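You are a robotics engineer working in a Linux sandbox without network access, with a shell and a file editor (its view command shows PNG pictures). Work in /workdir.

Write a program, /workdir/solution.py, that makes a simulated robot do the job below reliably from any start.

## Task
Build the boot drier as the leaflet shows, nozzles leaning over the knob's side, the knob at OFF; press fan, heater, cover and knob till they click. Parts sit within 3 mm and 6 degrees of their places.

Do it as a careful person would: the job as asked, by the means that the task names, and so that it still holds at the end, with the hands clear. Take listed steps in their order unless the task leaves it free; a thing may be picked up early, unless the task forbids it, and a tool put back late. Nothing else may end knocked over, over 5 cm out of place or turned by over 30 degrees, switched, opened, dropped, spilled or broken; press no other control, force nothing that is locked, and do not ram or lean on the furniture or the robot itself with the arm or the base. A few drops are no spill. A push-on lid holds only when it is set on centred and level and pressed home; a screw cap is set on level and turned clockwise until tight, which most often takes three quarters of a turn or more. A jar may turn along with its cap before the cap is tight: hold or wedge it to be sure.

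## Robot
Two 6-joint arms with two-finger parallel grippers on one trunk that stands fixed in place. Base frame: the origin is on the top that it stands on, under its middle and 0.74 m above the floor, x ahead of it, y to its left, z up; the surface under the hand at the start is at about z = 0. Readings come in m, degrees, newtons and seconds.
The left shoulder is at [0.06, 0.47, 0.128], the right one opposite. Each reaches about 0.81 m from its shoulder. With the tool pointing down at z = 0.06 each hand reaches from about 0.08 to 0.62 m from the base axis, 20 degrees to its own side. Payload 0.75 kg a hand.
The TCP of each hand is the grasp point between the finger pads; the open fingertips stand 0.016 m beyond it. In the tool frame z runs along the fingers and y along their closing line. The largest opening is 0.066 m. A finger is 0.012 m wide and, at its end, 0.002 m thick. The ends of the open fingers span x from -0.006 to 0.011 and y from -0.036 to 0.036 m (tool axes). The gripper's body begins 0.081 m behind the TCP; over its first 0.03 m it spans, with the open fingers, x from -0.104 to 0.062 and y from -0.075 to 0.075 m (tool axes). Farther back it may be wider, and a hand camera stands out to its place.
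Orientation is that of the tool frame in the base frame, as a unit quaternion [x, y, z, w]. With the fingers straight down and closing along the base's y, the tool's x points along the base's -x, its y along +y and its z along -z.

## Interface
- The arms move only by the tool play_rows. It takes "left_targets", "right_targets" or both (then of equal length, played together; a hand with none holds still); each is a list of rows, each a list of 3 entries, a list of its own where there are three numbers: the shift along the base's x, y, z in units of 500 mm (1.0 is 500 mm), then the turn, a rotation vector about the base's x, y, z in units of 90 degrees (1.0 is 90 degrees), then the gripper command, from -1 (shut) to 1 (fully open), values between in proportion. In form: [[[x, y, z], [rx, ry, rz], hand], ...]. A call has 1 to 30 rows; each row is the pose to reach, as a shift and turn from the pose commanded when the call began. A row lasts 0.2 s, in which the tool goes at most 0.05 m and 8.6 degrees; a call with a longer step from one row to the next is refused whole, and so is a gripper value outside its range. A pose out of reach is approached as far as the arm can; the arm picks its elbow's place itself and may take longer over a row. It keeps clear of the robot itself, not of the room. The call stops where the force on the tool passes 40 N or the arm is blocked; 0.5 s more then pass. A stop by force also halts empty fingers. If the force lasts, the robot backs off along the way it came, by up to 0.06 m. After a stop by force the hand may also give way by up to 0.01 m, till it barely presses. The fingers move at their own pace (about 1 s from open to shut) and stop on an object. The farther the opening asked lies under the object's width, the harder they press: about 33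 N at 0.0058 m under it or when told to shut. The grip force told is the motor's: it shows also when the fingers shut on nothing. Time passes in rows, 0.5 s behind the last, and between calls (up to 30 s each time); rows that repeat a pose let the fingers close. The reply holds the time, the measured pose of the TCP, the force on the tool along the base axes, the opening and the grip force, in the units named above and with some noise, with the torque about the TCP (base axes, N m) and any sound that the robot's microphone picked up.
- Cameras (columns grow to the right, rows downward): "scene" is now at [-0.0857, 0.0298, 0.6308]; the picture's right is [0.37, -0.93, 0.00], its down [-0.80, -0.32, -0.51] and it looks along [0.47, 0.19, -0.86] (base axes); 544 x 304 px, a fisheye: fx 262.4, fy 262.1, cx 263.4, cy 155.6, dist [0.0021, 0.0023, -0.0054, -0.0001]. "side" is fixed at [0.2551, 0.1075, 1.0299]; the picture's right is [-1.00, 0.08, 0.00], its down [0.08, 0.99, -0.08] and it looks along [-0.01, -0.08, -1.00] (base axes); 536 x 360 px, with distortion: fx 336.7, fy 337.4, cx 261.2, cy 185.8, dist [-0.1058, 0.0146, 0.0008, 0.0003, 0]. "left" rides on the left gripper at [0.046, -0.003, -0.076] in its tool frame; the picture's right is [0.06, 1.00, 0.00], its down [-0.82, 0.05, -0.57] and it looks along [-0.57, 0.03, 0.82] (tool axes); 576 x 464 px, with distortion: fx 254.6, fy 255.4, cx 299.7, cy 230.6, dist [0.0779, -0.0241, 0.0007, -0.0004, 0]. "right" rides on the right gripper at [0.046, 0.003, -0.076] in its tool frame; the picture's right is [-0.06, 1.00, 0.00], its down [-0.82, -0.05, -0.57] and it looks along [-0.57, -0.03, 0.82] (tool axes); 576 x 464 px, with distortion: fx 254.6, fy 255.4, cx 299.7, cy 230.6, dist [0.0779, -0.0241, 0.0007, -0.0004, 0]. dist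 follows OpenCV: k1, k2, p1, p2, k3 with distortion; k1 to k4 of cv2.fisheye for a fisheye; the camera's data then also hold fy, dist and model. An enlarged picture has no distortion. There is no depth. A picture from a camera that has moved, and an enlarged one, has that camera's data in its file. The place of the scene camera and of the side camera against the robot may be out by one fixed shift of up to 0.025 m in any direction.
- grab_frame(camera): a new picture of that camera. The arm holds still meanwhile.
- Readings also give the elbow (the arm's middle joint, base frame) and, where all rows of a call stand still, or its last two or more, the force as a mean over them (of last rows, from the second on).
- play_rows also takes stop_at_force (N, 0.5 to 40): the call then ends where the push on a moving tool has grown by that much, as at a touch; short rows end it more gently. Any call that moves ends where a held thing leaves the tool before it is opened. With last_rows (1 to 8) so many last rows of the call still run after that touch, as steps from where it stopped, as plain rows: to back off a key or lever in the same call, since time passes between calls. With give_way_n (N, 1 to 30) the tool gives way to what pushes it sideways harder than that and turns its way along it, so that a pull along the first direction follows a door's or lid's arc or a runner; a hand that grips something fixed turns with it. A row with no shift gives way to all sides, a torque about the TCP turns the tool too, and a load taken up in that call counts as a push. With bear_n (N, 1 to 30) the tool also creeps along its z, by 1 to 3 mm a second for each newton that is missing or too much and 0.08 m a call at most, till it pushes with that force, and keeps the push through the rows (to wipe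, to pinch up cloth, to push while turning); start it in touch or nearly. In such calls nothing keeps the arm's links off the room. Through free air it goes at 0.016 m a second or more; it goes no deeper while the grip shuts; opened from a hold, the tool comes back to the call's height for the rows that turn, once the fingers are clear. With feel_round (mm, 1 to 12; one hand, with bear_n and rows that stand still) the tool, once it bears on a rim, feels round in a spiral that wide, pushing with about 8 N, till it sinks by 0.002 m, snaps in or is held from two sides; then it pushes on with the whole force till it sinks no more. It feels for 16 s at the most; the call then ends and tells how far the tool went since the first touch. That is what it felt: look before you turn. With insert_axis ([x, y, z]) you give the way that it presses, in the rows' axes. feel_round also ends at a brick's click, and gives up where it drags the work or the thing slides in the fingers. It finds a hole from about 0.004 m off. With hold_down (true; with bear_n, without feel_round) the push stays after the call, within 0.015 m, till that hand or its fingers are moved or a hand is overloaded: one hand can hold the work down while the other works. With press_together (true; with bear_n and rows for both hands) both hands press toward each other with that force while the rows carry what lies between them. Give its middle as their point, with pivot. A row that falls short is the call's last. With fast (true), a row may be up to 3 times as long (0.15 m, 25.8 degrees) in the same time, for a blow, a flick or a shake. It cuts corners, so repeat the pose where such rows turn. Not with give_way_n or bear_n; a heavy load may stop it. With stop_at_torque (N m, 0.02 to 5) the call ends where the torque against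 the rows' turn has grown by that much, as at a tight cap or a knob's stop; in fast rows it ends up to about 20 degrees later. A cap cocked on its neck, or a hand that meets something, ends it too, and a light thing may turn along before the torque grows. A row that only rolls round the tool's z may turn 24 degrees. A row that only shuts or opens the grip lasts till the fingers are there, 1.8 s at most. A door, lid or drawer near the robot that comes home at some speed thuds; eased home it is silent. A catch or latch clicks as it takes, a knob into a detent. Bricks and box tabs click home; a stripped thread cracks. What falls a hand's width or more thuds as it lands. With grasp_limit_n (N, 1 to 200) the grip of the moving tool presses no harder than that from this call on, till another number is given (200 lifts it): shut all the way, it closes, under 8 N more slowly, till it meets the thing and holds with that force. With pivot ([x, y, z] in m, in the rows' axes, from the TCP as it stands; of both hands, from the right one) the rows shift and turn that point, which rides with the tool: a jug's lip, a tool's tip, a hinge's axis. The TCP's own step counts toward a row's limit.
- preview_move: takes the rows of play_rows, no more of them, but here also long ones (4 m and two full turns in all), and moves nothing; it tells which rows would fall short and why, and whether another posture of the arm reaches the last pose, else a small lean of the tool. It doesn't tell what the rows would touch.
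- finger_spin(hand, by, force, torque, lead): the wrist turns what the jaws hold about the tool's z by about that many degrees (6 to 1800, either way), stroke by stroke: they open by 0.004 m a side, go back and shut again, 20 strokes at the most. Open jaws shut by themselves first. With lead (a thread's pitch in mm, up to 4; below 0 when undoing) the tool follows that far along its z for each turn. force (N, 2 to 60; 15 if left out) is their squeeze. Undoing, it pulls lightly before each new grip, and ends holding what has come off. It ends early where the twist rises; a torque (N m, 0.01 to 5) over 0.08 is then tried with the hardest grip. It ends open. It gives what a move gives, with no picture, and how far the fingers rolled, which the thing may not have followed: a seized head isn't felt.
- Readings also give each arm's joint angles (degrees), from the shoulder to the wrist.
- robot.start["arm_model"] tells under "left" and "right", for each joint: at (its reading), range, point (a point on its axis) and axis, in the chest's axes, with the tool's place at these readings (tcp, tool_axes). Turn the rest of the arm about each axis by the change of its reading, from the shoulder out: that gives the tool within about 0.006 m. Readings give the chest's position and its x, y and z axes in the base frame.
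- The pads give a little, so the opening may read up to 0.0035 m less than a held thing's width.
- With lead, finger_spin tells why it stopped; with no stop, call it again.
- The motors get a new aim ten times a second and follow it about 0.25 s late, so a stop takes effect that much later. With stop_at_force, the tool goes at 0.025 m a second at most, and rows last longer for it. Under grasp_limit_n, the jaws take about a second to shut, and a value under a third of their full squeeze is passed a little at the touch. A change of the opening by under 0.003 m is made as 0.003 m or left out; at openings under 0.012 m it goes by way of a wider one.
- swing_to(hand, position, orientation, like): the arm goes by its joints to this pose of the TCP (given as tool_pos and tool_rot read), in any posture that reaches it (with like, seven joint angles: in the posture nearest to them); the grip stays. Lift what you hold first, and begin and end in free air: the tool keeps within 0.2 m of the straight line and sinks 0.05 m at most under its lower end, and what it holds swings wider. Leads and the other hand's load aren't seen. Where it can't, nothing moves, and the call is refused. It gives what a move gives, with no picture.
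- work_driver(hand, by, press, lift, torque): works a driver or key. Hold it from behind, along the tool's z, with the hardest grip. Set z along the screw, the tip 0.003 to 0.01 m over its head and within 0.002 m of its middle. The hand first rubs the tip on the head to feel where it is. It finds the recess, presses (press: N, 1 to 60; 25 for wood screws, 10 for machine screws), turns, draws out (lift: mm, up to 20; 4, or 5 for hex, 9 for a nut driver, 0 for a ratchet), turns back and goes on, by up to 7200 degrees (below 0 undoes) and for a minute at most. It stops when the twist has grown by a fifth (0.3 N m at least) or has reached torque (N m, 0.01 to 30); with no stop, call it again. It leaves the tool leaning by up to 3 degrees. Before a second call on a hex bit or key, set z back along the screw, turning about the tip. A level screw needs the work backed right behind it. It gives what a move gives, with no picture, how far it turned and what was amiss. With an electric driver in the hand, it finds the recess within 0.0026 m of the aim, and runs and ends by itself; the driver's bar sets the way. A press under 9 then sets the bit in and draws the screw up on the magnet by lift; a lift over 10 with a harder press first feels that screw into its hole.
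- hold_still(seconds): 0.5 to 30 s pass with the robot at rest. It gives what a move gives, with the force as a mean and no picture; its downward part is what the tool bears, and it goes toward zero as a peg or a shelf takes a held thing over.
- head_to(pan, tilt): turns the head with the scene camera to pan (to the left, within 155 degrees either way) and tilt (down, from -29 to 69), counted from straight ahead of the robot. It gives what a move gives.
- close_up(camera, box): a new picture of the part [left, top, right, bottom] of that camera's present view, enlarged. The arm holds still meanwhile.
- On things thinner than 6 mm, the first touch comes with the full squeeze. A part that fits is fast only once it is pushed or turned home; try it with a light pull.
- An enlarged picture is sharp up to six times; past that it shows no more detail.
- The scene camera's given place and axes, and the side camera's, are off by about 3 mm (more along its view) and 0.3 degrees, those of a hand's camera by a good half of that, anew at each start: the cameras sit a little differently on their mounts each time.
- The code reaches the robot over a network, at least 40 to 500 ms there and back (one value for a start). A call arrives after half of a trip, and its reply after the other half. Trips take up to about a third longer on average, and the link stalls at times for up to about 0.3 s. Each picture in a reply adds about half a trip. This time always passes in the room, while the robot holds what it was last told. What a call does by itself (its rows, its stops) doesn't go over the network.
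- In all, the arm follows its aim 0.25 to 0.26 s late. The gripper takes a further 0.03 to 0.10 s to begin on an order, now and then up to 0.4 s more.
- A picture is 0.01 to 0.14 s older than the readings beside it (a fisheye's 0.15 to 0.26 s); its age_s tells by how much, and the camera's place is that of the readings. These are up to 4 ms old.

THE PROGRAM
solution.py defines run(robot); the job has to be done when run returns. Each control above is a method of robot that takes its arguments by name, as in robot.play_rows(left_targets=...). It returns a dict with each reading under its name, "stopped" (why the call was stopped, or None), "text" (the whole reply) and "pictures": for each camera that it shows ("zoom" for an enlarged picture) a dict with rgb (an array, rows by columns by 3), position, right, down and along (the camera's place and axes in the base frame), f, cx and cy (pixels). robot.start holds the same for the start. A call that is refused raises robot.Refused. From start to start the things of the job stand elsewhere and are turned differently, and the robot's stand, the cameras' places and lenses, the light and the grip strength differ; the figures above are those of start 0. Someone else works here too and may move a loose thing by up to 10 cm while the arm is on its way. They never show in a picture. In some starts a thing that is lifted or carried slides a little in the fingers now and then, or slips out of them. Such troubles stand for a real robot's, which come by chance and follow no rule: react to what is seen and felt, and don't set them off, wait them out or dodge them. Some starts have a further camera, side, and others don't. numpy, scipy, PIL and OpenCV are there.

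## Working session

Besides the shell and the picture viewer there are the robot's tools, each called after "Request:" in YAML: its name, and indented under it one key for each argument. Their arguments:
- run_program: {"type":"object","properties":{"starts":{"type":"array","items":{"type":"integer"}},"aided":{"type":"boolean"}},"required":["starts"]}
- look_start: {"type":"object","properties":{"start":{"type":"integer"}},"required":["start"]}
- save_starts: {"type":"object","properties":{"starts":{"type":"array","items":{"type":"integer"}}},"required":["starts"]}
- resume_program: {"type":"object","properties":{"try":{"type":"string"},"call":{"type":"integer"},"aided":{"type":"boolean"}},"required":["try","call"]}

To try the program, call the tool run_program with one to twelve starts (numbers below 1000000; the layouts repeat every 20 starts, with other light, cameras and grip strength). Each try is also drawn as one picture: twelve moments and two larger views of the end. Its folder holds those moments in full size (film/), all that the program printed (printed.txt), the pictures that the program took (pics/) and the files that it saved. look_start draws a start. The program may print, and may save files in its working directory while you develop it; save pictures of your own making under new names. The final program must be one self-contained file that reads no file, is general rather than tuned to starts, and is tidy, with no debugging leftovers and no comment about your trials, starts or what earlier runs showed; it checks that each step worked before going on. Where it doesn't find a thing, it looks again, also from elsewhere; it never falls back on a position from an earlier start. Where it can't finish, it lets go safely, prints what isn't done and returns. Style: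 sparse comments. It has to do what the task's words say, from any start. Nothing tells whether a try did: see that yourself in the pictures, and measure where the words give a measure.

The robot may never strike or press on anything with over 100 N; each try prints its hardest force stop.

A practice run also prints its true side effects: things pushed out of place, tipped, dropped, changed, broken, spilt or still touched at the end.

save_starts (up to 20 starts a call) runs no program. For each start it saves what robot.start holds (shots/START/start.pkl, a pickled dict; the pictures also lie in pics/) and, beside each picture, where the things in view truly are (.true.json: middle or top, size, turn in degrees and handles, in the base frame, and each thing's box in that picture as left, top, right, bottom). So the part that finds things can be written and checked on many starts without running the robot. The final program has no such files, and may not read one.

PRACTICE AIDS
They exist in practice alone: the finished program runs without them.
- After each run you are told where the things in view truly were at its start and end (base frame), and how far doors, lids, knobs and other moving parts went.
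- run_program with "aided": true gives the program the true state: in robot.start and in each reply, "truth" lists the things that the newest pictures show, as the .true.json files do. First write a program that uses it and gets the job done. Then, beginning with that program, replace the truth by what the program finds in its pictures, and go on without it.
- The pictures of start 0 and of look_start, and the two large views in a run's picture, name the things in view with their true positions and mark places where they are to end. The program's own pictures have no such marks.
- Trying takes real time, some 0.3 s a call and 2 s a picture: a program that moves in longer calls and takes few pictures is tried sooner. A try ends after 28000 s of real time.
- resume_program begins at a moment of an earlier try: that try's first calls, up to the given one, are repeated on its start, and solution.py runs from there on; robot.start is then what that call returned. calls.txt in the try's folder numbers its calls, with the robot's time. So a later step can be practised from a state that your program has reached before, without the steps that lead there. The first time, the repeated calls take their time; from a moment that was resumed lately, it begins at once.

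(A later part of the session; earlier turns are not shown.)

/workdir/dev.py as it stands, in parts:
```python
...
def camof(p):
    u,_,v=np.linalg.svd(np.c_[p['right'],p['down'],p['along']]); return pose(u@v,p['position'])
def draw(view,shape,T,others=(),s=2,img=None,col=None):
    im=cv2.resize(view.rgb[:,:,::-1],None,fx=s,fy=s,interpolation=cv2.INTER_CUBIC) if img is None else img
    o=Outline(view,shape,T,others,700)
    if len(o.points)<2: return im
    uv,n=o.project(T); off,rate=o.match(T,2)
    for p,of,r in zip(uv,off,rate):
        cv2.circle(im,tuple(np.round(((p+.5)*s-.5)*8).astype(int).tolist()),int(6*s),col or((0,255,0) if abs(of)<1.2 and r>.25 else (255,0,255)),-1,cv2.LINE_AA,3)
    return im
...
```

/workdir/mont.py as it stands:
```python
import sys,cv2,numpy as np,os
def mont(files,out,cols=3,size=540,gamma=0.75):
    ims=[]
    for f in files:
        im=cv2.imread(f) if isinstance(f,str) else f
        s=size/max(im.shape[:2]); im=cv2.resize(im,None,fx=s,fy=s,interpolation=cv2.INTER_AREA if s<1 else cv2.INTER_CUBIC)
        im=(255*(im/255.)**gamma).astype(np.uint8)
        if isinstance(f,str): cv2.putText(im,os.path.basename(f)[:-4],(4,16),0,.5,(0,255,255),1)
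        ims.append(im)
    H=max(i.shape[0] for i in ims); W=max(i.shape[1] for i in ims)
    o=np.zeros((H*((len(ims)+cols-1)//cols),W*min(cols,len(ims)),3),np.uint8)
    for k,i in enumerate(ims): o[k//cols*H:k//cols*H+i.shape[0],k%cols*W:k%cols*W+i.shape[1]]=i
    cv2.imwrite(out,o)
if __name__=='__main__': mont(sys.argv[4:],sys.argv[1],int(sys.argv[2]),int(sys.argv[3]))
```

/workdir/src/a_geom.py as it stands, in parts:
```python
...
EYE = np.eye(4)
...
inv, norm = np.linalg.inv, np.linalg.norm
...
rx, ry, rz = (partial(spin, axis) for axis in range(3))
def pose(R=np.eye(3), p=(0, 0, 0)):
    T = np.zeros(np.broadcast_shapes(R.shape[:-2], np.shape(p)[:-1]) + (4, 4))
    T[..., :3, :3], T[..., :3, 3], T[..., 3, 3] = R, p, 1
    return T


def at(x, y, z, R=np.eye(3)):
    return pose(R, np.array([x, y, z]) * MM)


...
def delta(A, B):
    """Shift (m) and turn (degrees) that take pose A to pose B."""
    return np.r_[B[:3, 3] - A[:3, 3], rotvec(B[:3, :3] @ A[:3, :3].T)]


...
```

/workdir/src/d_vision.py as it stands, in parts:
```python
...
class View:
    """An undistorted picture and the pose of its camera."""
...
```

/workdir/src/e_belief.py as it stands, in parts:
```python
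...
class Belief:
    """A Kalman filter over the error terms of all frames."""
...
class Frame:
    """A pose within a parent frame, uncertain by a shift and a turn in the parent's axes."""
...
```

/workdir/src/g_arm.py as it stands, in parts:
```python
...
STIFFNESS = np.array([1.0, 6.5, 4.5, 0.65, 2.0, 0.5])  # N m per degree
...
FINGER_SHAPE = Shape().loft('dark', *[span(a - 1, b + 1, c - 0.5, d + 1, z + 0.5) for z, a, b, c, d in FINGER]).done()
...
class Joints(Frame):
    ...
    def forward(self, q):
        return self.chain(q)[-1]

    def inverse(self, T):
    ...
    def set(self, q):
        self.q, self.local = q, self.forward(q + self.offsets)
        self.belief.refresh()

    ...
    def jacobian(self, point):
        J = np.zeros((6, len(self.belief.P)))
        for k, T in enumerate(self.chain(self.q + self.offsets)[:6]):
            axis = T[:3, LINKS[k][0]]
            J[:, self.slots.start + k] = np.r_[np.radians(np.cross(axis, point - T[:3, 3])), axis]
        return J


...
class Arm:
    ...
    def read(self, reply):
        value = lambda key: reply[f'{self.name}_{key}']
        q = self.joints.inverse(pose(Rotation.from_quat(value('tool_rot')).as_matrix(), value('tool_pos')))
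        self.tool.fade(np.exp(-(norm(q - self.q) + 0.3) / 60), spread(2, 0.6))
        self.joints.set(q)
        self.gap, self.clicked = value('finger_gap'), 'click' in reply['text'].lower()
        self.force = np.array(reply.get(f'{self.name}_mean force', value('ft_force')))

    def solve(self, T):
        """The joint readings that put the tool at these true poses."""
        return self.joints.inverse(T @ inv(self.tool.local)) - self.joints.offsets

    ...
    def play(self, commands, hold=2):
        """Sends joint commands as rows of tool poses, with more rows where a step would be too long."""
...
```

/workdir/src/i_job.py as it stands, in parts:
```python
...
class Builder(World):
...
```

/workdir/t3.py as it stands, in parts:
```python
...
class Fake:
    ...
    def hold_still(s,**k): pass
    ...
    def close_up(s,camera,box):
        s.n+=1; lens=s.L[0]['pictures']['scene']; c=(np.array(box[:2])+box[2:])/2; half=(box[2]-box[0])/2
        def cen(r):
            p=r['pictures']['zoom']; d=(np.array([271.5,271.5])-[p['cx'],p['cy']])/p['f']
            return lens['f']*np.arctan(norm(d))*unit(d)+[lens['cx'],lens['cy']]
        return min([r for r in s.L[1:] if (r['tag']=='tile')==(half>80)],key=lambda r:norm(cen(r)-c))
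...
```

```bash
cd /workdir && grep -n "" runs/008_start0/log.txt | grep -v " obs " | grep -v "glide" | sed -n '38,140p' | cut -c1-170; tail -30 runs/008_start0/log.txt | cut -c1-150; cat runs/008_start0/printed.txt | tail; ls runs/008_start0 | head -8; sed -n '100,130p' runs/008_start0/calls.txt | cut -c1-250
```

```text
196:142 271   grip 0 -> 54.8 [ 0.4 -0.4  5.6]
200:145 276  in hand [-0.   0.2  0.   0.1  0.  -0. ]
201:145 276 SET heater [460. 420.   0.]
202:146 280 TEXT [] stopped in row 8 (left hand): the held thing left the tool; the commanded pose is now the measured one None
203:146 280 TROUBLE ('stopped in row 8 (left hand): the held thing left the tool; the commanded pose is now the measured one',)
204:147 286   swing l 1 [ -1.6 -35.4 111.3  -4.5 104.3   4.2] err [-1.6  1.  -0.7 -4.5 -0.2  4.2] off [ 0.1  0.2 -0.2  2.1  3.5  1.2]
213:160 289 SURVEY []
214:160 289 PICK left heater 56 lean 45 [338.4 251.8  15.4] tilt 90
215:161 302   grip 66 -> 65.9 [ 0.9  0.1 -0.2]
216:162 308   swing l 1 [-23.2  -7.2 145.8 -85.5  21.7 108.7] err [ 0.5  0.5  0.6 -1.4  0.3  1.4] off [ 0.   0.2 -0.2  2.1  3.5  1.2]
226:168 316   grip 0 -> 54.8 [-0.2  0.1  5.3]
230:171 321  in hand [ 0.3  0.1  1.1  0.2  0.7 -0.2]
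231:171 321 SET heater [360. 340.   6.]
232:172 328   swing l 1 [ -0.7  15.9 111.3 -39.2  77.9 -46. ] err [-0.6  0.6 -0.8  0.5  0.4 -0.9] off [ 0.   0.3 -0.3  2.1  3.5  1.1]
244:181 342  bore 9.0 (False,) 
245:182 344   grip 66 -> 65.9 [ 1.6  0.1 -0.4]
248:184 348 PICK left heater 18 lean 0 [360.  340.   22.6] tilt 0
249:185 351   grip 34 -> 34.0 [ 0.9  0.2 -2. ]
250:186 356   swing l 2 [-22.8   1.2 117.8  -2.7  57.7   6.2] err [ 0.3 -0.   0.4 -0.7 -0.   1.1] off [-0.2  0.2 -0.1  2.   3.5  0.9]
261:195 370   grip 0 -> 17.0 [-0.8  0.3  2. ]
265:198 374  in hand [-0.7  0.2 -0.2 -0.7  0.3  0. ]
266:198 374 INSERT heater lean 1
267:199 380   swing l 3 [-55.9  19.6  86.9  -2.9  69.2  12.3] err [ 0.3  0.6 -0.2 -0.2 -0.2  0.5] off [-0.2  0.2 -0.1  2.   3.5  1. ]
272:201 380  sight [ 1.9 -1.8 54.9 -0.8  0.6 -0.2]
280:206 387  sight [-0.4 -1.  27.7 -0.2  0.2 -0.1]
290:213 396  sight [-0.2  0.4 17.6  0.  -0.1 -0. ]
305:228 421  bore 14.9 (False,) [-0.4  0.2  3.  -0.2 -0.2 -0.1]
317:240 439  bore 2.4 (False,) [-0.   0.2  1.4 -0.3 -0.4 -0.2]
318:241 441   grip 27 -> 27.0 [ 0.6 -0.8 -0.2]
327:243 446 SEATED heater True click False [-0.1  0.1  2.  -0.1 -0.5  0.4]
328:244 453   swing l 1 [ -0.7 -37.  110.7   0.1 104.9  -0.4] err [-0.7 -0.6 -1.3  0.1  0.4 -0.4] off [-0.2  0.2 -0.1  2.   3.5  0.9]
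329:245 459   swing r 1 [ 59.3  -5.  101.6  -0.5  84.6  34.2] err [ 0.5  0.8  0.5 -0.5 -0.1  0.5] off [0. 0. 0. 0. 0. 0.]
334:247 463   swing r 1 [ 61.3   8.1  86.4  -2.1  75.7 -10.1] err [ 0.1  0.6 -0.1  0.6  0.1 -0.4] off [ 0.5 -1.7  1.8  3.9 -1.5  1.2]
344:249 470   swing r 1 [34.5  4.8 89.6  4.  95.6 43.8] err [ 0.3 -0.4  0.3 -0.4 -0.2  0.6] off [ 0.3 -1.5  1.5  4.  -1.5  1.2]
351:250 470 PICK right cover 36 lean 10 [ 333.5 -162.    22.2] tilt 0
352:251 473   grip 52 -> 52.2 [ 2.1  1.6 -0.1]
353:252 478   swing r 1 [ 51.4  22.9  88.6 -11.3  78.4 142. ] err [ 0.4  0.5 -0.4 -0.9  0.3  0.2] off [ 0.1 -1.5  1.6  3.9 -1.5  0.8]
364:262 492   grip 0 -> 39.2 [-2.2 -3.   0.6]
365:263 495   grip 52 -> 52.2 [-2.2 -2.8  0.2]
366:263 495 TROUBLE ('missed the cover',)
368:266 506   swing r 3 [ -0.6 -37.6 111.6   0.8 104.1  -0.4] err [-0.6 -1.1 -0.4  0.8 -0.4 -0.4] off [-0.1 -1.3  1.5  4.1 -1.5  0.5]
376:278 508 SURVEY []
377:278 508 PICK right cover 36 lean 10 [ 335.2 -161.2   21.9] tilt 0
378:279 515   grip 52 -> 52.2 [ 1.1 -0.2  1.2]
379:280 521   swing r 2 [ 51.5  22.6  89.6 -10.   77.8 -37.8] err [-0.1  0.4  0.5  0.5  0.2 -0.5] off [-0.1 -1.3  1.5  4.1 -1.5  0.5]
386:286 529   grip 0 -> 39.2 [1.  0.6 4.8]
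387:287 531   grip 52 -> 52.2 [1.  1.1 2. ]
388:287 531 TROUBLE ('missed the cover',)
390:289 540   swing r 2 [ -0.4 -37.5 111.6  -0.  104.1   0.4] err [-0.4 -1.  -0.4 -0.  -0.3  0.4] off [-0.1 -1.2  1.3  4.2 -1.4  0.6]
398:301 543 SURVEY []
399:301 543 PICK right cover 36 lean 10 [ 334.6 -161.1   21.9] tilt 0
400:302 550   grip 52 -> 52.2 [ 1.5 -0.1  0.9]
401:303 556   swing r 2 [ 45.3  13.5 103.4   4.4  58.9 -50.5] err [ 0.3  0.8  0.   0.1  0.7 -0.3] off [-0.1 -1.2  1.3  4.2 -1.4  0.6]
413:312 569   grip 0 -> 39.2 [-0.7 -0.7  3.5]
414:313 571   grip 52 -> 52.2 [-0.7 -0.8  1.3]
415:313 571 TROUBLE ('missed the cover',)
417:316 581   swing r 3 [ -0.3 -37.3 111.7  -0.5 104.2   0.6] err [-0.3 -0.9 -0.3 -0.5 -0.3  0.6] off [-0.1 -1.1  1.3  4.2 -1.4  0.6]
425:328 584 SURVEY []
426:328 584 PICK right cover 12 lean 10 [ 333.9 -161.1   21.9] tilt 0
427:329 591   grip 28 -> 28.1 [ 1.6 -0.1  2. ]
428:331 602   swing r 2 [  53.7   13.7  102.9  -14.1   60.4 -123. ] err [ 1.   0.9 -0.5 -0.6  1.3  0.6] off [-0.1 -1.1  1.3  4.2 -1.4  0.5]
438:340 615   grip 0 -> 11.1 [-1.2 -1.9  1.2]
442:343 620  in hand [ 0.7  0.3 -0.3  0.3 -0.2 -0.1]
443:343 620 INSERT cover lean 10
444:345 629   swing r 2 [  74.5   47.9   38.1  -13.    89.5 -127.3] err [ 0.1  1.4 -1.9 -0.4  0.8  0.1] off [-0.1 -1.1  1.2  4.2 -1.3  0.5]
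445:346 629 TROUBLE ("the case isn't where it was",)
446:346 629 TROUBLE ('still holding',)
316 581   swing r 3 [ -0.3 -37.3 111.7  -0.5 104.2   0.6] err [-0.3 -0.9 -0.3 -0.5 -0.3  0.6] off [-0.1 -1.1  1.3  4.2 -1.4  0.6]
322 584    obs v103 case True 0.53 831 [-0.1  0.   0.2 -0.  -0.   0. ]
323 584    obs v104 cover True 0.69 626 [ 0.4 -0.7 -0.7  0.4  0.1  0. ]
324 584    obs v105 tube True 0.68 307 [ 0.3  0.   0.2 -0.  -0.   0. ]
325 584    obs v106 tube True 0.61 371 [-0.1  0.2  0.3  0.   0.   0. ]
326 584    obs v107 nozzle True 0.63 281 [-0.2 -0.   0.2 -0.  -0.   0. ]
327 584    obs v108 nozzle True 0.67 329 [-0.   0.   0.1  0.   0.  -0. ]
328 584    obs v109 knob True 0.72 169 [ 0.1  0.1 -0.4 -0.   0.2  0.4]
328 584 SURVEY []
328 584 PICK right cover 12 lean 10 [ 333.9 -161.1   21.9] tilt 0
329 591   grip 28 -> 28.1 [ 1.6 -0.1  2. ]
331 602   swing r 2 [  53.7   13.7  102.9  -14.1   60.4 -123. ] err [ 1.   0.9 -0.5 -0.6  1.3  0.6] off [-0.1 -1.1  1.3  4.2 -1.4  0.5]
332 602    obs v110 tube True 0.57 119 [ 1.  -0.6 -1.8  0.2 -0.4 -0.2]
332 602    obs v110 cover True 0.75 878 [-1.   0.3  1.7 -0.1  0.6 -0. ]
333 605   glide r [  5.1  -1.9 -22.7   1.7  -0.2  -0.7] err [ 0.1 -0.8 -2.2 -0.2  0.3  0. ] F [-0.   0.7  1.8]  gap 28.1
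334 607   glide r [-0.1  0.8  2.2  0.2 -0.3 -0. ] err [-0.4 -1.3 -2.2 -0.3  0.1  0. ] F [ 1.9  2.6 -1.5]  gap 28.1
335 608   glide r [ 0.4  1.3  2.2  0.3 -0.1 -0. ] err [ 0.5  0.6  0.4  0.1 -0.1  0. ] F [ 0.1  0.4 -2.6]  gap 28.1
336 608    obs v111 cover True 0.71 965 [-0.1 -0.1 -0.2 -0.   0.1  0.1]
337 611   glide r [ -0.6  -0.6 -18.6  -0.1   0.2   0. ] err [-1.1 -0.9 -0.7  0.   0.2  0.1] F [-1.  -1.2  0.6]  gap 28.1
338 613   glide r [ 1.1  0.9  0.7 -0.  -0.2 -0.1] err [-0.6 -0.4 -0.4 -0.1  0.3 -0. ] F [-1.9 -3.1  0.2]  gap 28.1
339 613    obs v112 cover True 0.68 910 [ 0.1 -0.1  0.3 -0.   0.  -0.1]
340 615   grip 0 -> 11.1 [-1.2 -1.9  1.2]
341 618   glide r [ 0.  0. 14.  0.  0.  0.] err [-0.7  0.1 -1.4  0.2 -0.1  0.2] F [ 0.4  0.5 -3.6]  gap 11.1
342 620   glide r [ 0.  0. 31.  0.  0.  0.] err [ 0.6 -0.6  0.6 -0.1  0.  -0.2] F [ 0.   0.1 -3.9]  gap 11.1
343 620    obs v113 cover True 0.65 751 [ 0.1 -0.8  0.2  0.3  0.   0.1]
343 620  in hand [ 0.7  0.3 -0.3  0.3 -0.2 -0.1]
343 620 INSERT cover lean 10
345 629   swing r 2 [  74.5   47.9   38.1  -13.    89.5 -127.3] err [ 0.1  1.4 -1.9 -0.4  0.8  0.1] off [-0.1 -1.1  1.2  4.2 -1.3  0.5]
346 629 TROUBLE ("the case isn't where it was",)
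346 629 TROUBLE ('still holding',)
Trouble: stopped in row 8 (left hand): the held thing left the tool; the commanded pose is now the measured one
Trouble: missed the cover
Trouble: missed the cover
Trouble: missed the cover
Trouble: the case isn't where it was
Not done: still holding
fil fan hea calls 346 pics 114 sim 629 real 593
calls.txt
film
film.png
log.txt
pics
printed.txt
solution.py
v001.jpg
100 190.9 s play_rows
101 192.5 s play_rows
102 194.1 s play_rows
103 195.7 s play_rows
104 197.2 s play_rows
105 198.8 s play_rows
106 200.4 s play_rows
107 202.0 s play_rows
108 203.6 s play_rows
109 205.2 s play_rows
110 206.7 s play_rows
111 208.3 s play_rows
112 209.9 s play_rows
113 211.4 s play_rows
114 212.8 s play_rows
115 214.4 s play_rows
116 216.0 s play_rows
117 217.5 s play_rows
118 219.2 s play_rows
119 220.7 s play_rows
120 222.3 s play_rows
121 223.8 s play_rows
122 225.4 s play_rows
123 227.0 s play_rows
124 228.6 s play_rows
125 230.2 s play_rows
126 231.7 s play_rows
127 233.1 s play_rows
128 239.6 s play_rows
129 244.0 s play_rows
130 244.3 s close_up
```

```bash
cd /workdir && cat > solution.py <<'E'
import numpy as np
def run(robot):
    known=set(robot.start)
    print(robot.start['text'][:900])
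    def show(tag,r):
        extra={k:r[k] for k in r if k not in known and k!='pictures'}
        lines=[l for l in r['text'].split('\n') if l.split(':')[0] not in known and 'mean force' not in l]
        print(tag,r['left_tool_pos'],r.get('left_mean force'),r['left_finger_gap'],{k:v for k,v in extra.items() if 'mean' not in k},lines)
    def truth():
        r=robot.close_up(camera='left',box=[100,100,400,400])
        t=r.get('truth'); t=t if isinstance(t,list) else t['things'] if t and 'things' in t else t
        print([(x.get('name'),x.get('middle')) for x in t if 'fan' in str(x.get('name')) or 'case' in str(x.get('name'))])
    try: truth()
    except Exception as e: print(e, robot.close_up(camera='left',box=[100,100,400,400]).get('truth'))
    for k in range(14):
        r=robot.play_rows(left_targets=[[[0,0,-0.003],[0,0,0],-1]]*3); show(k,r)
        if k%3==2:
            try: truth()
            except Exception as e: print(e)
        if r['stopped']: break
E
```

```text
(no output)
```

Request:
resume_program:
  try: "008_start0"
  call: 109
  aided: true

```text
start 0: the program ran to its end; ended at 226 s after 19 calls; force stops 0; side effects: bd fan is still touched; picture: runs/011_start0/film.png
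truly, at the start (base frame, m): drier case middle [0.269, 0.042, 0.034], turned 23.0 degrees; air filter middle [0.41, 0.19, 0.024], turned -90.0 degrees; air tube middle [0.446, -0.273, 0.061], turned 100.0 degrees; toe nozzle middle [0.455, 0.272, 0.04], turned 17.0 degrees; air tube middle [0.374, -0.266, 0.061], turned -155.0 degrees; toe nozzle middle [0.234, -0.273, 0.04], turned -96.0 degrees; fan wheel middle [0.231, 0.214, 0.021], turned 120.0 degrees; heater block middle [0.378, 0.248, 0.015], turned -178.0 degrees; drier cover middle [0.34, -0.165, 0.022], turned 0.0 degrees; timer knob middle [0.305, 0.273, 0.015], turned -54.0 degrees; drier kit board middle [0.34, 0.025, 0.008], turned -90.0 degrees; drier leaflet middle [0.613, 0.127, 0.133], turned -94.0 degrees
truly, at the end (base frame, m): drier case middle [0.27, 0.041, 0.034], turned 23.0 degrees; air filter middle [0.194, 0.035, 0.037], turned -157.0 degrees; air tube middle [0.446, -0.273, 0.061], turned 100.0 degrees; toe nozzle middle [0.455, 0.272, 0.04], turned 17.0 degrees; air tube middle [0.374, -0.266, 0.061], turned -155.0 degrees; toe nozzle middle [0.234, -0.273, 0.04], turned -96.0 degrees; fan wheel middle [0.253, 0.061, 0.038], turned -40.0 degrees; heater block middle [0.379, 0.247, 0.015], turned 177.0 degrees; drier cover middle [0.34, -0.165, 0.022], turned 0.0 degrees; timer knob middle [0.305, 0.273, 0.015], turned -54.0 degrees; drier kit board middle [0.34, 0.025, 0.008], turned -90.0 degrees; drier leaflet middle [0.613, 0.127, 0.133], turned -94.0 degrees
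clock: 205.2
left_tool_pos: [0.2401, 0.0501, 0.0591]
left_tool_rot: [0.976, 0.214, -0.01, 0.04]
left_ft_force: [0.7, -1.0, 5.8]
left_mean force: [0.78, -1.28, 5.48]
left_ft_torque: [0.12, 0.07, -0.05]
left_finger_gap: 0.0144
left_finger_force: 32.5
left_joint angles: [65.9, 22.3, 0.0, 92.3, 2.2, 61.1, -90.3]
left_elbow: [0.1289, 0.3158, 0.3829]
right_tool_pos: [0.2161, -0.4705, 0.2833]
right_tool_rot: [0.002, 1.0, 0.006, 0.003]
right_ft_force: [-0.1, -0.2, 0.4]
right_mean force: [0.12, -0.01, -0.01]
right_ft_torque: [0.0, 0.02, 0.01]
right_finger_gap: 0.0659
right_finger_force: 0.0
right_joint angles: [-1.0, -37.3, 0.0, 111.8, 0.7, 105.1, -0.7]
right_elbow: [-0.074, -0.468, 0.403]
left joints allow a turn about the tool's z of: [80.0, -260.0]
chest position: [-0.0001, 0.0001, 0.1282]
chest axes: [[1.0, 0.0, 0.0], [0.0, 1.0, 0.0], [0.0, 0.0, 1.0]]
head pan, tilt: [0.0, 62.1]
[('drier case', None), ('fan wheel', None)]
0 [0.2401, 0.05, 0.0589] [-0.1, 0.12, 8.28] 0.0144 {} []
1 [0.2402, 0.0496, 0.0588] [0.24, -0.35, 10.27] 0.0144 {} []
2 [0.2402, 0.0495, 0.0586] [-0.55, 0.46, 14.21] 0.0144 {} []
[('drier case', None), ('fan wheel', None)]
3 [0.2401, 0.0496, 0.0586] [-0.09, 0.61, 15.38] 0.0144 {} []
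4 [0.2401, 0.0496, 0.0585] [-1.67, 3.48, 17.34] 0.0144 {} []
5 [0.2402, 0.0495, 0.0584] [-2.04, 4.77, 18.94] 0.0144 {} []
[('drier case', None), ('fan wheel', None)]
6 [0.2402, 0.0493, 0.0584] [-2.24, 4.48, 19.87] 0.0144 {} []
7 [0.2401, 0.0496, 0.0574] [-2.95, 5.39, 21.53] 0.0144 {'heard': 'snap'} ['heard: snap']
8 [0.2401, 0.0495, 0.0573] [-3.23, 7.19, 23.7] 0.0144 {} []
[('drier case', None), ('fan wheel', None)]
9 [0.2402, 0.0494, 0.0572] [-3.95, 8.4, 24.13] 0.0144 {} []
10 [0.2403, 0.0493, 0.057] [-4.53, 9.21, 24.16] 0.0144 {} []
11 [0.2404, 0.0491, 0.0565] [-4.56, 9.86, 24.87] 0.0144 {} []
[('drier case', None), ('fan wheel', None)]
12 [0.2405, 0.0491, 0.0551] [-3.64, 7.59, 24.75] 0.0144 {} []
13 [0.2401, 0.0494, 0.0525] [-4.85, 9.76, 24.6] 0.0141 {} []
```

```bash
cd /workdir && cat dev.py ed.py; python3 -c "
import json
print(json.load(open('start0/pics/000_scene.true.json'))[:2] if isinstance(json.load(open('start0/pics/000_scene.true.json')),list) else str(json.load(open('start0/pics/000_scene.true.json')))[:700])" 2>&1 | tail -2; ls shots | head -30 | tr '\n' ' '; head -c 700 shots/0/pics/000_scene.true.json; grep -v "glide\|swing" runs/008_start3/log.txt | sed -n '28,70p' | cut -c1-140
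```

```text
import glob,pickle,time,sys,os
for f in sorted(glob.glob('/workdir/src/*.py')): exec(compile(open(f).read(),f,'exec'))
from mont import mont
np.set_printoptions(precision=2,suppress=True,linewidth=180)
def camof(p):
    u,_,v=np.linalg.svd(np.c_[p['right'],p['down'],p['along']]); return pose(u@v,p['position'])
def draw(view,shape,T,others=(),s=2,img=None,col=None):
    im=cv2.resize(view.rgb[:,:,::-1],None,fx=s,fy=s,interpolation=cv2.INTER_CUBIC) if img is None else img
    o=Outline(view,shape,T,others,700)
    if len(o.points)<2: return im
    uv,n=o.project(T); off,rate=o.match(T,2)
    for p,of,r in zip(uv,off,rate):
        cv2.circle(im,tuple(np.round(((p+.5)*s-.5)*8).astype(int).tolist()),int(6*s),col or((0,255,0) if abs(of)<1.2 and r>.25 else (255,0,255)),-1,cv2.LINE_AA,3)
    return im
U=np.array([1e3,1e3,1e3,1,1,1])
import json
def truth(start):
    best=[]
    for c in('side','scene'):
        t=json.load(open('/workdir/shots/%d/pics/000_%s.true.json'%(start%20,c)))['things']
        best+=[x for x in t if not any(x['name']==y['name'] and x['centre']==y['centre'] for y in best)]
    return best
def sub(f,a,b):
    f='/workdir/src/'+[x for x in __import__('os').listdir('/workdir/src') if x.startswith(f+'_')][0]
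    s=open(f).read(); assert s.count(a)==1,(f,a,s.count(a)); open(f,'w').write(s.replace(a,b))
def between(f,a,b,new):
    f='/workdir/src/'+[x for x in __import__('os').listdir('/workdir/src') if x.startswith(f+'_')][0]
    s=open(f).read(); assert s.count(a)==1,(f,a,s.count(a)); i=s.index(a); j=s.index(b,i+1) if b else len(s); open(f,'w').write(s[:i]+new+s[j:])
                                                                                         ~~~~^^^^^^^^^^^^^^^^^^^^^^^^^^^^^^^^^^^
FileNotFoundError: [Errno 2] No such file or directory: 'start0/pics/000_scene.true.json'
0 1 10 11 12 13 14 15 16 17 18 19 2 3 4 5 6 7 8 9 {"time_s": 0.0, "things": [{"name": "drier case", "centre": [0.269, 0.042, 0.034], "size": [0.216, 0.147, 0.055], "yaw": 23.0, "tilt": 0, "foot_top_z": [0.006, 0.061], "box": [284, 119, 345, 199]}, {"name": "air filter", "centre": [0.41, 0.19, 0.024], "size": [0.008, 0.072, 0.035], "yaw": -90.0, "tilt": 0, "foot_top_z": [0.006, 0.041], "box": [274, 94, 284, 117]}, {"name": "air tube", "centre": [0.446, -0.273, 0.061], "size": [0.036, 0.028, 0.11], "yaw": 100.0, "tilt": 0, "foot_top_z": [0.006, 0.116], "box": [411, 123, 438, 152]}, {"name": "toe nozzle", "centre": [0.455, 0.272, 0.04], "size": [0.043, 0.056, 0.068], "yaw": 17.0, "tilt": 0, "foot_top_z": [0.006, 0.074], "box": [251, 75, 269, 923 69    obs v15 knob True 0.66 97 [-0.5 -0.4  0.5 -0.  -0.1 -0.1]
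23 69 PICK left filter 8 lean 1 [411.3 192.3  23.4] tilt 1
24 73   grip 24 -> 23.6 [ 2.7 -1.8  0.3]
26 77    obs v16 case True 0.45 261 [-0.9  1.1 -0.6  0.7 -0.  -0. ]
26 77    obs v16 nozzle True 0.38 104 [-0.1 -0.5 -2.4 -0.5  0.2  0.1]
26 77    obs v16 heater True 0.61 256 [ 0.3 -0.2 -0.6  0.2 -0.1  0. ]
26 77    obs v16 filter True 0.66 127 [-0.5 -0.4  0.7  0.1 -0.2  0.3]
30 84    obs v17 filter True 0.62 152 [-0.9 -0.1  0.9  0.1  0.5 -0.1]
33 89    obs v18 filter True 0.64 170 [ 0.6  0.  -0.8 -0.1  0.6  0. ]
34 93   grip 0 -> 6.8 [-2.8  2.3 -0.2]
37 98    obs v19 filter True 0.45 155 [-0.3 -0.9  0.6  0.7 -2.9  0. ]
37 98  in hand [ 1.4 -0.2  1.1 -0.7 -2.2 -0.1]
37 98 INSERT filter lean 2
39 106    obs v20 case True 0.56 394 [-0.3 -1.1  0.3  0.   0.3  0.3]
39 106    obs v20 filter True 0.40 180 [ 0.   1.   1.4 -2.9 -0.1  0.1]
40 106    obs v21 case True 0.58 430 [ 0.1 -0.1 -0.6 -0.1  0.3  0. ]
40 106    obs v21 filter True 0.37 319 [ 0.   0.6  0.6  1.1  0.2 -0.1]
40 106  sight [ 1.3 -2.5 59.   0.8 -0.9 -0.2]
44 115    obs v22 case True 0.51 659 [-0.4  0.1  0.3  0.2 -0.   0. ]
44 115    obs v22 filter True 0.45 180 [-0.1 -0.1 -0.  -0.2  0.  -0.1]
45 115    obs v23 case True 0.56 391 [ 0.2 -0.1 -0.2 -0.  -0.1 -0. ]
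45 115    obs v23 filter True 0.39 322 [ 0.  -0.  -0.   0.   0.  -0.1]
45 115  sight [-1.3  0.8 30.4  0.5 -0.  -0.2]
51 126    obs v24 case True 0.55 640 [-0.2 -0.1  0.3  0.1 -0.   0. ]
51 126    obs v24 filter True 0.37 179 [-0.  -0.  -0.1  0.   0.  -0.1]
52 126    obs v25 case True 0.61 417 [ 0.2 -0.2 -0.1 -0.1 -0.2  0. ]
52 126    obs v25 filter True 0.38 340 [-0.  -0.1  0.1 -0.   0.1 -0.1]
52 126  sight [-0.6 -1.1 20.8 -0.1 -0.2  0.1]
58 137    obs v26 case True 0.55 615 [ 0.1  0.1  0.   0.1  0.1 -0. ]
58 137    obs v26 filter True 0.39 180 [-0.1 -0.  -0.  -0.1 -0.   0.1]
59 137    obs v27 case True 0.58 432 [ 0.2 -0.  -0.2  0.  -0.  -0. ]
59 137    obs v27 filter True 0.38 327 [ 0.   0.  -0.1 -0.2  0.  -0.1]
59 137  sight [ 1.2  1.2 23.6  0.5 -0.   0.2]
65 148    obs v28 case True 0.54 640 [-0.2 -0.2  0.2  0.1  0.   0. ]
65 148    obs v28 filter True 0.37 181 [ 0.   0.1  0.1 -0.2 -0.1 -0.1]
66 148    obs v29 case True 0.58 421 [ 0.1 -0.1 -0.1 -0.1 -0.1  0. ]
66 148    obs v29 filter True 0.37 337 [ 0.1  0.1 -0.   0.1 -0.  -0.2]
66 148  sight [-0.3 -2.2 19.2 -0.1  0.1  0.2]
72 160    obs v30 case True 0.57 588 [0.1 0.  0.1 0.  0.1 0. ]
72 160    obs v30 filter True 0.39 180 [ 0.1 -0.2  0.2  0.   0.  -0.1]
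73 160    obs v31 case True 0.59 427 [ 0.2 -0.1 -0.3 -0.  -0.   0. ]
73 160    obs v31 filter True 0.34 342 [ 0.1  0.1  0.1  0.2  0.1 -0.1]
73 160  sight [-1.   0.9 22.8  0.   0.3 -0.1]
```

```bash
cd /workdir && python3 mont.py v/a.png 3 520 runs/008_start3/v017.jpg runs/008_start3/v018.jpg runs/008_start3/v019.jpg runs/008_start3/v020.jpg runs/008_start3/v021.jpg runs/008_start3/v027.jpg; ls runs/008_start3/pics | sed -n '30,44p' | tr '\n' ' '
```

```text
020_zoom.png 021_zoom.json 021_zoom.png 023_zoom.json 023_zoom.png 027_zoom.json 027_zoom.png 029_zoom.json 029_zoom.png 033_zoom.json 033_zoom.png 037_zoom.json 037_zoom.png 042_zoom.json 042_zoom.png 
```

View /workdir/v/a.png

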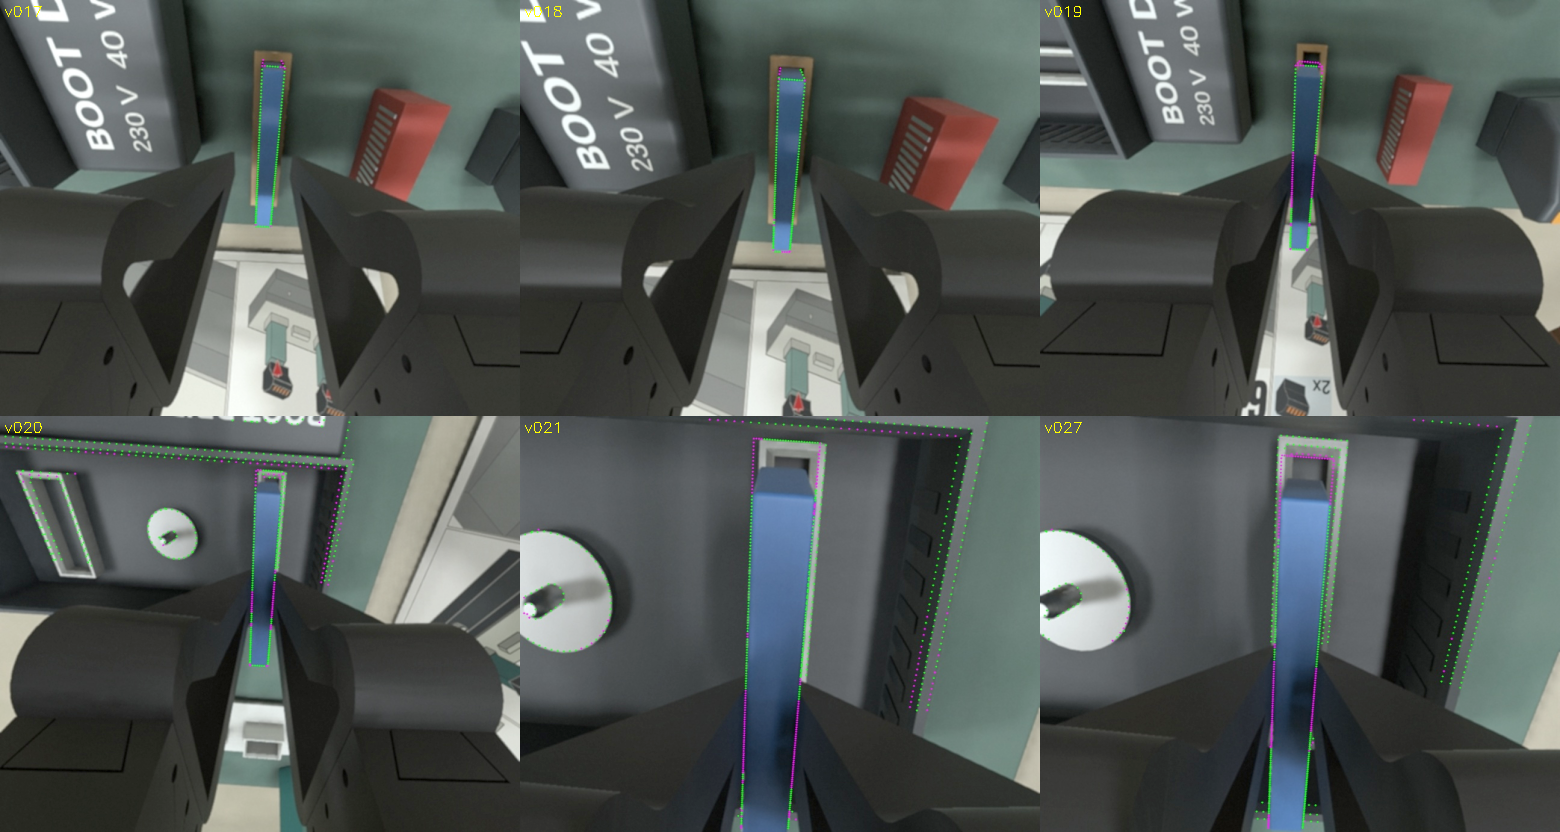

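```bash
cd /workdir && ls runs/008_start0/pics | tail -8 | tr '\n' ' '; python3 mont.py v/a.png 3 520 runs/008_start0/v112.jpg runs/008_start0/v113.jpg $(ls runs/008_start0/pics/*.png | tail -1)
```

```text
381_zoom.json 381_zoom.png 384_zoom.json 384_zoom.png 389_zoom.json 389_zoom.png 392_zoom.json 392_zoom.png 
```

View /workdir/v/a.png

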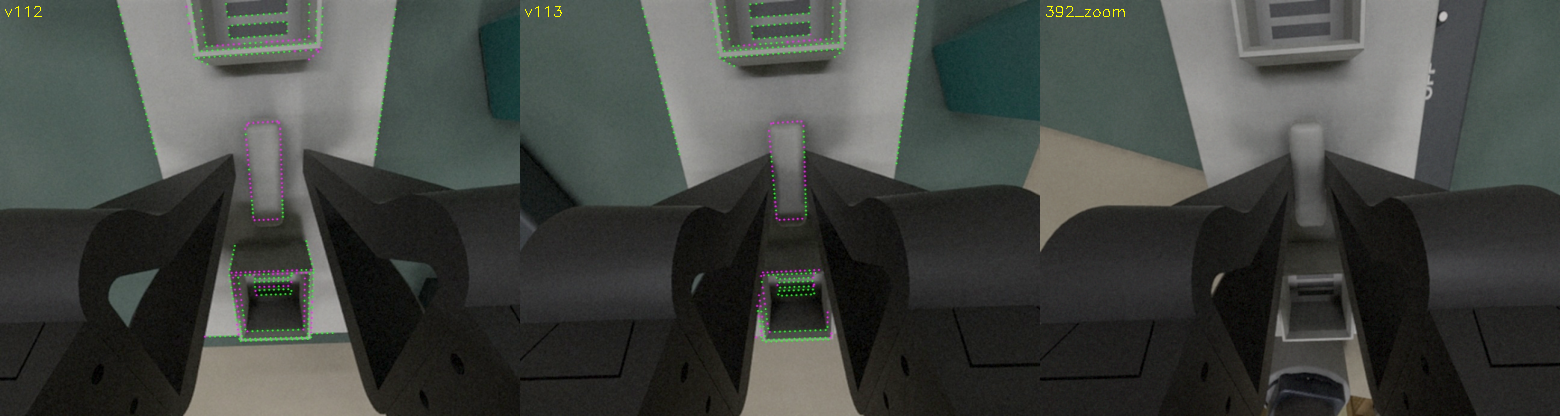

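```bash
cd /workdir && cat > exp1.py <<'E'
def run(robot):
    np.set_printoptions(precision=2,suppress=True,linewidth=180)
    b=Builder(robot); last=[None]; R0=Arm.read
    def R1(s,r): last[0]=r; R0(s,r)
    Arm.read=R1
    def show(arm,tag):
        r=last[0]; J=arm.joints.jacobian(arm.tool.T[:3,3])[:,arm.joints.slots]
        tau=np.degrees(J[:3].T@arm.force)+J[3:].T@np.array(r[arm.name+'_ft_torque'])
        print(tag,'sent-q',arm.sent-arm.q,'tau/K',-tau/STIFFNESS,'cart',np.round(delta(arm.joints.forward(arm.q),arm.joints.forward(arm.sent))*[1e3,1e3,1e3,1,1,1],1))
    def tour(arm,tag):
        for a in(-100,80):
            q=arm.solve(at(300,300*arm.side,260,rz(a-30*arm.side)@ry(180)))
            arm.play([q],hold=3); show(arm,tag)
    for arm in b.arms:
        arm.read(robot.hold_still(seconds=.5)); show(arm,'start')
        tour(arm,'plain')
        T=at(300,300*arm.side,260,rz(-30*arm.side)@ry(180))
        r=robot.swing_to(hand=arm.name,position=T[:3,3].tolist(),orientation=Rotation.from_matrix(T[:3,:3]).as_quat().tolist())
        arm.read(r); arm.sent=arm.joints.inverse(T); show(arm,'swung'); print(r['text'][:160].split('clock')[0])
        tour(arm,'after')
E
cat src/*.py exp1.py > solution.py
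```

```text
(no output)
```

Request:
run_program:
  starts: [0,3]

```text
start 0: the program ran to its end; ended at 49 s after 12 calls; force stops 0; side effects: none; picture: runs/012_start0/film.png
truly, at the start (base frame, m): drier case middle [0.269, 0.042, 0.034], turned 23.0 degrees; air filter middle [0.41, 0.19, 0.024], turned -90.0 degrees; air tube middle [0.446, -0.273, 0.061], turned 100.0 degrees; toe nozzle middle [0.455, 0.272, 0.04], turned 17.0 degrees; air tube middle [0.374, -0.266, 0.061], turned -155.0 degrees; toe nozzle middle [0.234, -0.273, 0.04], turned -96.0 degrees; fan wheel middle [0.231, 0.214, 0.021], turned 120.0 degrees; heater block middle [0.378, 0.248, 0.015], turned -178.0 degrees; drier cover middle [0.34, -0.165, 0.022], turned 0.0 degrees; timer knob middle [0.305, 0.273, 0.015], turned -54.0 degrees; drier kit board middle [0.34, 0.025, 0.008], turned -90.0 degrees; drier leaflet middle [0.613, 0.127, 0.133], turned -94.0 degrees
truly, at the end (base frame, m): drier case middle [0.269, 0.042, 0.034], turned 23.0 degrees; air filter middle [0.41, 0.19, 0.024], turned -90.0 degrees; air tube middle [0.446, -0.273, 0.061], turned 100.0 degrees; toe nozzle middle [0.455, 0.272, 0.04], turned 17.0 degrees; air tube middle [0.374, -0.266, 0.061], turned -155.0 degrees; toe nozzle middle [0.234, -0.273, 0.04], turned -96.0 degrees; fan wheel middle [0.231, 0.214, 0.021], turned 120.0 degrees; heater block middle [0.378, 0.248, 0.015], turned -178.0 degrees; drier cover middle [0.34, -0.165, 0.022], turned 0.0 degrees; timer knob middle [0.305, 0.273, 0.015], turned -54.0 degrees; drier kit board middle [0.34, 0.025, 0.008], turned -90.0 degrees; drier leaflet middle [0.613, 0.127, 0.133], turned -94.0 degrees
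start sent-q [-0.   -0.04  0.07 -0.07 -0.12 -0.02] tau/K [ 0.04 -0.11 -0.3   0.11 -0.44 -0.02] cart [-0.1 -0.3  0.  -0.1  0.   0. ]
plain sent-q [-0.37 -1.88  2.52  0.48 -3.03  0.1 ] tau/K [-0.04  0.    0.28  0.02  0.33 -0.02] cart [-1.3  0.6 -3.5 -1.  -2.2 -0.4]
plain sent-q [ 0.18 -0.25  0.96 -0.36 -0.63 -0.46] tau/K [-0.01 -0.02  0.06 -0.06  0.16 -0.02] cart [-1.2  0.5 -3.7 -0.2  0.3  0.6]
swung sent-q [ 0.16 -0.18 -0.04 -0.14 -0.08  0.13] tau/K [ 0.22  0.04  0.1   0.16 -0.01 -0.  ] cart [ 0.2  0.3  1.1 -0.3 -0.2  0. ]

after sent-q [ 0.02 -0.45 -0.29 -0.14  0.03  0.42] tau/K [ 0.02  0.03  0.1   0.03  0.03 -0.  ] cart [-0.4 -0.2  3.8 -0.5 -0.5 -0.4]
after sent-q [-0.03 -0.54 -0.23  0.16 -0.1  -0.22] tau/K [-0.02  0.02  0.1   0.    0.12 -0.04] cart [ 0.1  0.4  4.  -0.4 -0.8  0.2]
start sent-q [ 0.07  0.06 -0.14 -0.09  0.15  0.07] tau/K [ 0.02 -0.02 -0.02  0.08  0.   -0.08] cart [ 0.   0.1  0.4 -0.1 -0.   0. ]
plain sent-q [-0.68 -1.22  1.16  0.78 -0.77 -0.24] tau/K [-0.    0.01  0.27  0.    0.43  0.04] cart [-2.5 -2.8  0.2  1.1 -0.2 -0.4]
plain sent-q [ 0.44 -0.68  0.6  -0.66 -1.14  0.16] tau/K [-0.06 -0.01 -0.07  0.01 -0.1   0.06] cart [ 0.5  0.3  0.3  0.2 -1.4  0.2]
swung sent-q [-0.02 -0.61 -0.26  0.04  0.   -0.11] tau/K [-0.03  0.01  0.19 -0.07  0.22 -0.02] cart [-0.5 -0.3  4.5  0.5 -0.7  0.1]

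after sent-q [ 0.02 -0.65 -0.38  0.03 -0.06  0.23] tau/K [ 0.   -0.01  0.04 -0.03  0.08  0.02] cart [-0.2  0.1  5.3  0.6 -0.9 -0.2]
after sent-q [-0.03 -0.54 -0.47  0.09  0.07 -0.33] tau/K [ 0.04 -0.03 -0.06 -0.    0.04 -0.02] cart [-0.1  0.1  5.2  0.6 -0.7  0.3]

start 3: the program ran to its end; ended at 52 s after 12 calls; force stops 0; side effects: none; picture: runs/012_start3/film.png
truly, at the start (base frame, m): drier case middle [0.313, 0.077, 0.034], turned -178.0 degrees; air filter middle [0.41, 0.19, 0.024], turned -90.0 degrees; air tube middle [0.274, -0.281, 0.061], turned 111.0 degrees; toe nozzle middle [0.413, 0.329, 0.04], turned 95.0 degrees; air tube middle [0.45, -0.27, 0.061], turned 120.0 degrees; toe nozzle middle [0.19, -0.274, 0.038], turned 157.0 degrees; fan wheel middle [0.248, 0.221, 0.021], turned 116.0 degrees; heater block middle [0.41, 0.25, 0.023], turned -90.0 degrees; drier cover middle [0.34, -0.165, 0.022], turned 0.0 degrees; timer knob middle [0.325, 0.286, 0.015], turned 118.0 degrees; drier kit board middle [0.34, 0.025, 0.008], turned -90.0 degrees; drier leaflet middle [0.6, 0.073, 0.133], turned -90.0 degrees
truly, at the end (base frame, m): drier case middle [0.313, 0.077, 0.034], turned -178.0 degrees; air filter middle [0.41, 0.19, 0.024], turned -90.0 degrees; air tube middle [0.274, -0.281, 0.061], turned 111.0 degrees; toe nozzle middle [0.413, 0.329, 0.04], turned 95.0 degrees; air tube middle [0.45, -0.27, 0.061], turned 120.0 degrees; toe nozzle middle [0.19, -0.274, 0.038], turned 157.0 degrees; fan wheel middle [0.248, 0.221, 0.021], turned 116.0 degrees; heater block middle [0.41, 0.25, 0.023], turned -90.0 degrees; drier cover middle [0.34, -0.165, 0.022], turned 0.0 degrees; timer knob middle [0.325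, 0.286, 0.015], turned 118.0 degrees; drier kit board middle [0.34, 0.025, 0.008], turned -90.0 degrees; drier leaflet middle [0.6, 0.073, 0.133], turned -90.0 degrees
start sent-q [-0.01 -0.01  0.09  0.03 -0.23  0.  ] tau/K [-0.13 -0.14 -0.33 -0.05 -0.6  -0.  ] cart [ 0.4 -0.5 -0.3 -0.1 -0.1 -0. ]
plain sent-q [-0.34 -1.84  2.69  0.58 -3.29 -0.32] tau/K [ 0.04  0.    0.25  0.11  0.32 -0.06] cart [-0.6  0.7 -4.6 -0.9 -2.3  0. ]
plain sent-q [ 0.23 -0.08  0.92 -0.61 -0.76  0.07] tau/K [ 0.04  0.    0.19  0.01  0.28 -0.06] cart [-0.8 -0.6 -4.4 -0.4  0.4  0.1]
swung sent-q [ 0.08 -0.3   0.08  0.05 -0.25  0.29] tau/K [ 0.05  0.01  0.11  0.02  0.09 -0.04] cart [ 0.3  0.5  1.1 -0.2 -0.4 -0.2]

after sent-q [-0.13 -0.28 -0.21  0.07 -0.08 -0.07] tau/K [ 0.06  0.03  0.07  0.14  0.04 -0.  ] cart [ 0.  -0.5  2.5 -0.3 -0.5 -0.1]
after sent-q [-0.04 -0.26 -0.32 -0.09 -0.03 -0.35] tau/K [0.07 0.02 0.02 0.08 0.01 0.04] cart [ 0.1 -0.7  3.  -0.4 -0.5  0.3]
start sent-q [-0.08 -0.03  0.    0.16  0.02 -0.05] tau/K [ 0.01 -0.    0.   -0.    0.02 -0.  ] cart [-0.1 -0.1  0.2  0.1  0.1 -0. ]
plain sent-q [-0.62 -0.42  0.66  0.81 -0.81 -0.18] tau/K [-0.06  0.01  0.28 -0.06  0.33 -0.02] cart [ 0.1 -0.4 -1.3  1.   0.  -0.4]
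plain sent-q [ 0.58 -0.48  0.59 -0.69 -1.58  0.21] tau/K [-0.03 -0.05 -0.23 -0.12 -0.17 -0.01] cart [ 1.8  2.  -0.7  0.3 -1.6  0.3]
swung sent-q [ 0.19 -0.44 -0.18 -0.17 -0.17  0.3 ] tau/K [-0.    0.02  0.21 -0.05  0.18  0.08] cart [-0.1  0.4  3.2  0.3 -0.7 -0.1]

after sent-q [ 0.19 -0.49 -0.17 -0.16 -0.25  0.38] tau/K [ 0.07  0.01  0.02  0.03 -0.01 -0.02] cart [ 0.   0.5  3.4  0.4 -0.8 -0.2]
after sent-q [-0.   -0.43 -0.29  0.12  0.03 -0.62] tau/K [-0.02 -0.    0.02 -0.03  0.07  0.04] cart [-0.4  0.2  3.7  0.5 -0.5  0.6]
```

```bash
cd /workdir && cat > t7.py <<'E'
from dev import *
def load(s,h):
    st=pickle.load(open('shots/%d/start.pkl'%s,'rb')); p=dict(st['pictures'][h])
    K=np.array([[p['f'],0,p['cx']],[0,p.get('fy',p['f']),p['cy']],[0,0,1]]); K2=np.array([[p['f']*2,0,p['cx']*2],[0,p['f']*2,p['cy']*2],[0,0,1]])
    m=cv2.initUndistortRectifyMap(K,np.array(p['dist']),None,K2,(1152,928),cv2.CV_32FC1)
    rgb=cv2.remap(p['rgb'],*m,cv2.INTER_CUBIC)
    tool=pose(Rotation.from_quat(st[h+'_tool_rot']).as_matrix(),st[h+'_tool_pos'])
    fr=Frame(Belief(),inv(tool)@camof(p))
    return View(dict(rgb=rgb,f=p['f']*2,cx=p['cx']*2,cy=p['cy']*2),fr),st[h+'_finger_gap']
if __name__=='__main__':
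    ims=[]
    for s,h in((0,'left'),(4,'right')):
        v,g=load(s,h); im=None
        for T in (EYE, at(4, 0, 0, rz(180))): im=draw(v,FINGER_SHAPE,T@pose(p=(0,g/2,0)),s=1,img=im)
        ims.append(im[250:800])
    cv2.imwrite('v/a.png',np.concatenate(ims))
E
python3 t7.py
```

```text
(no output)
```

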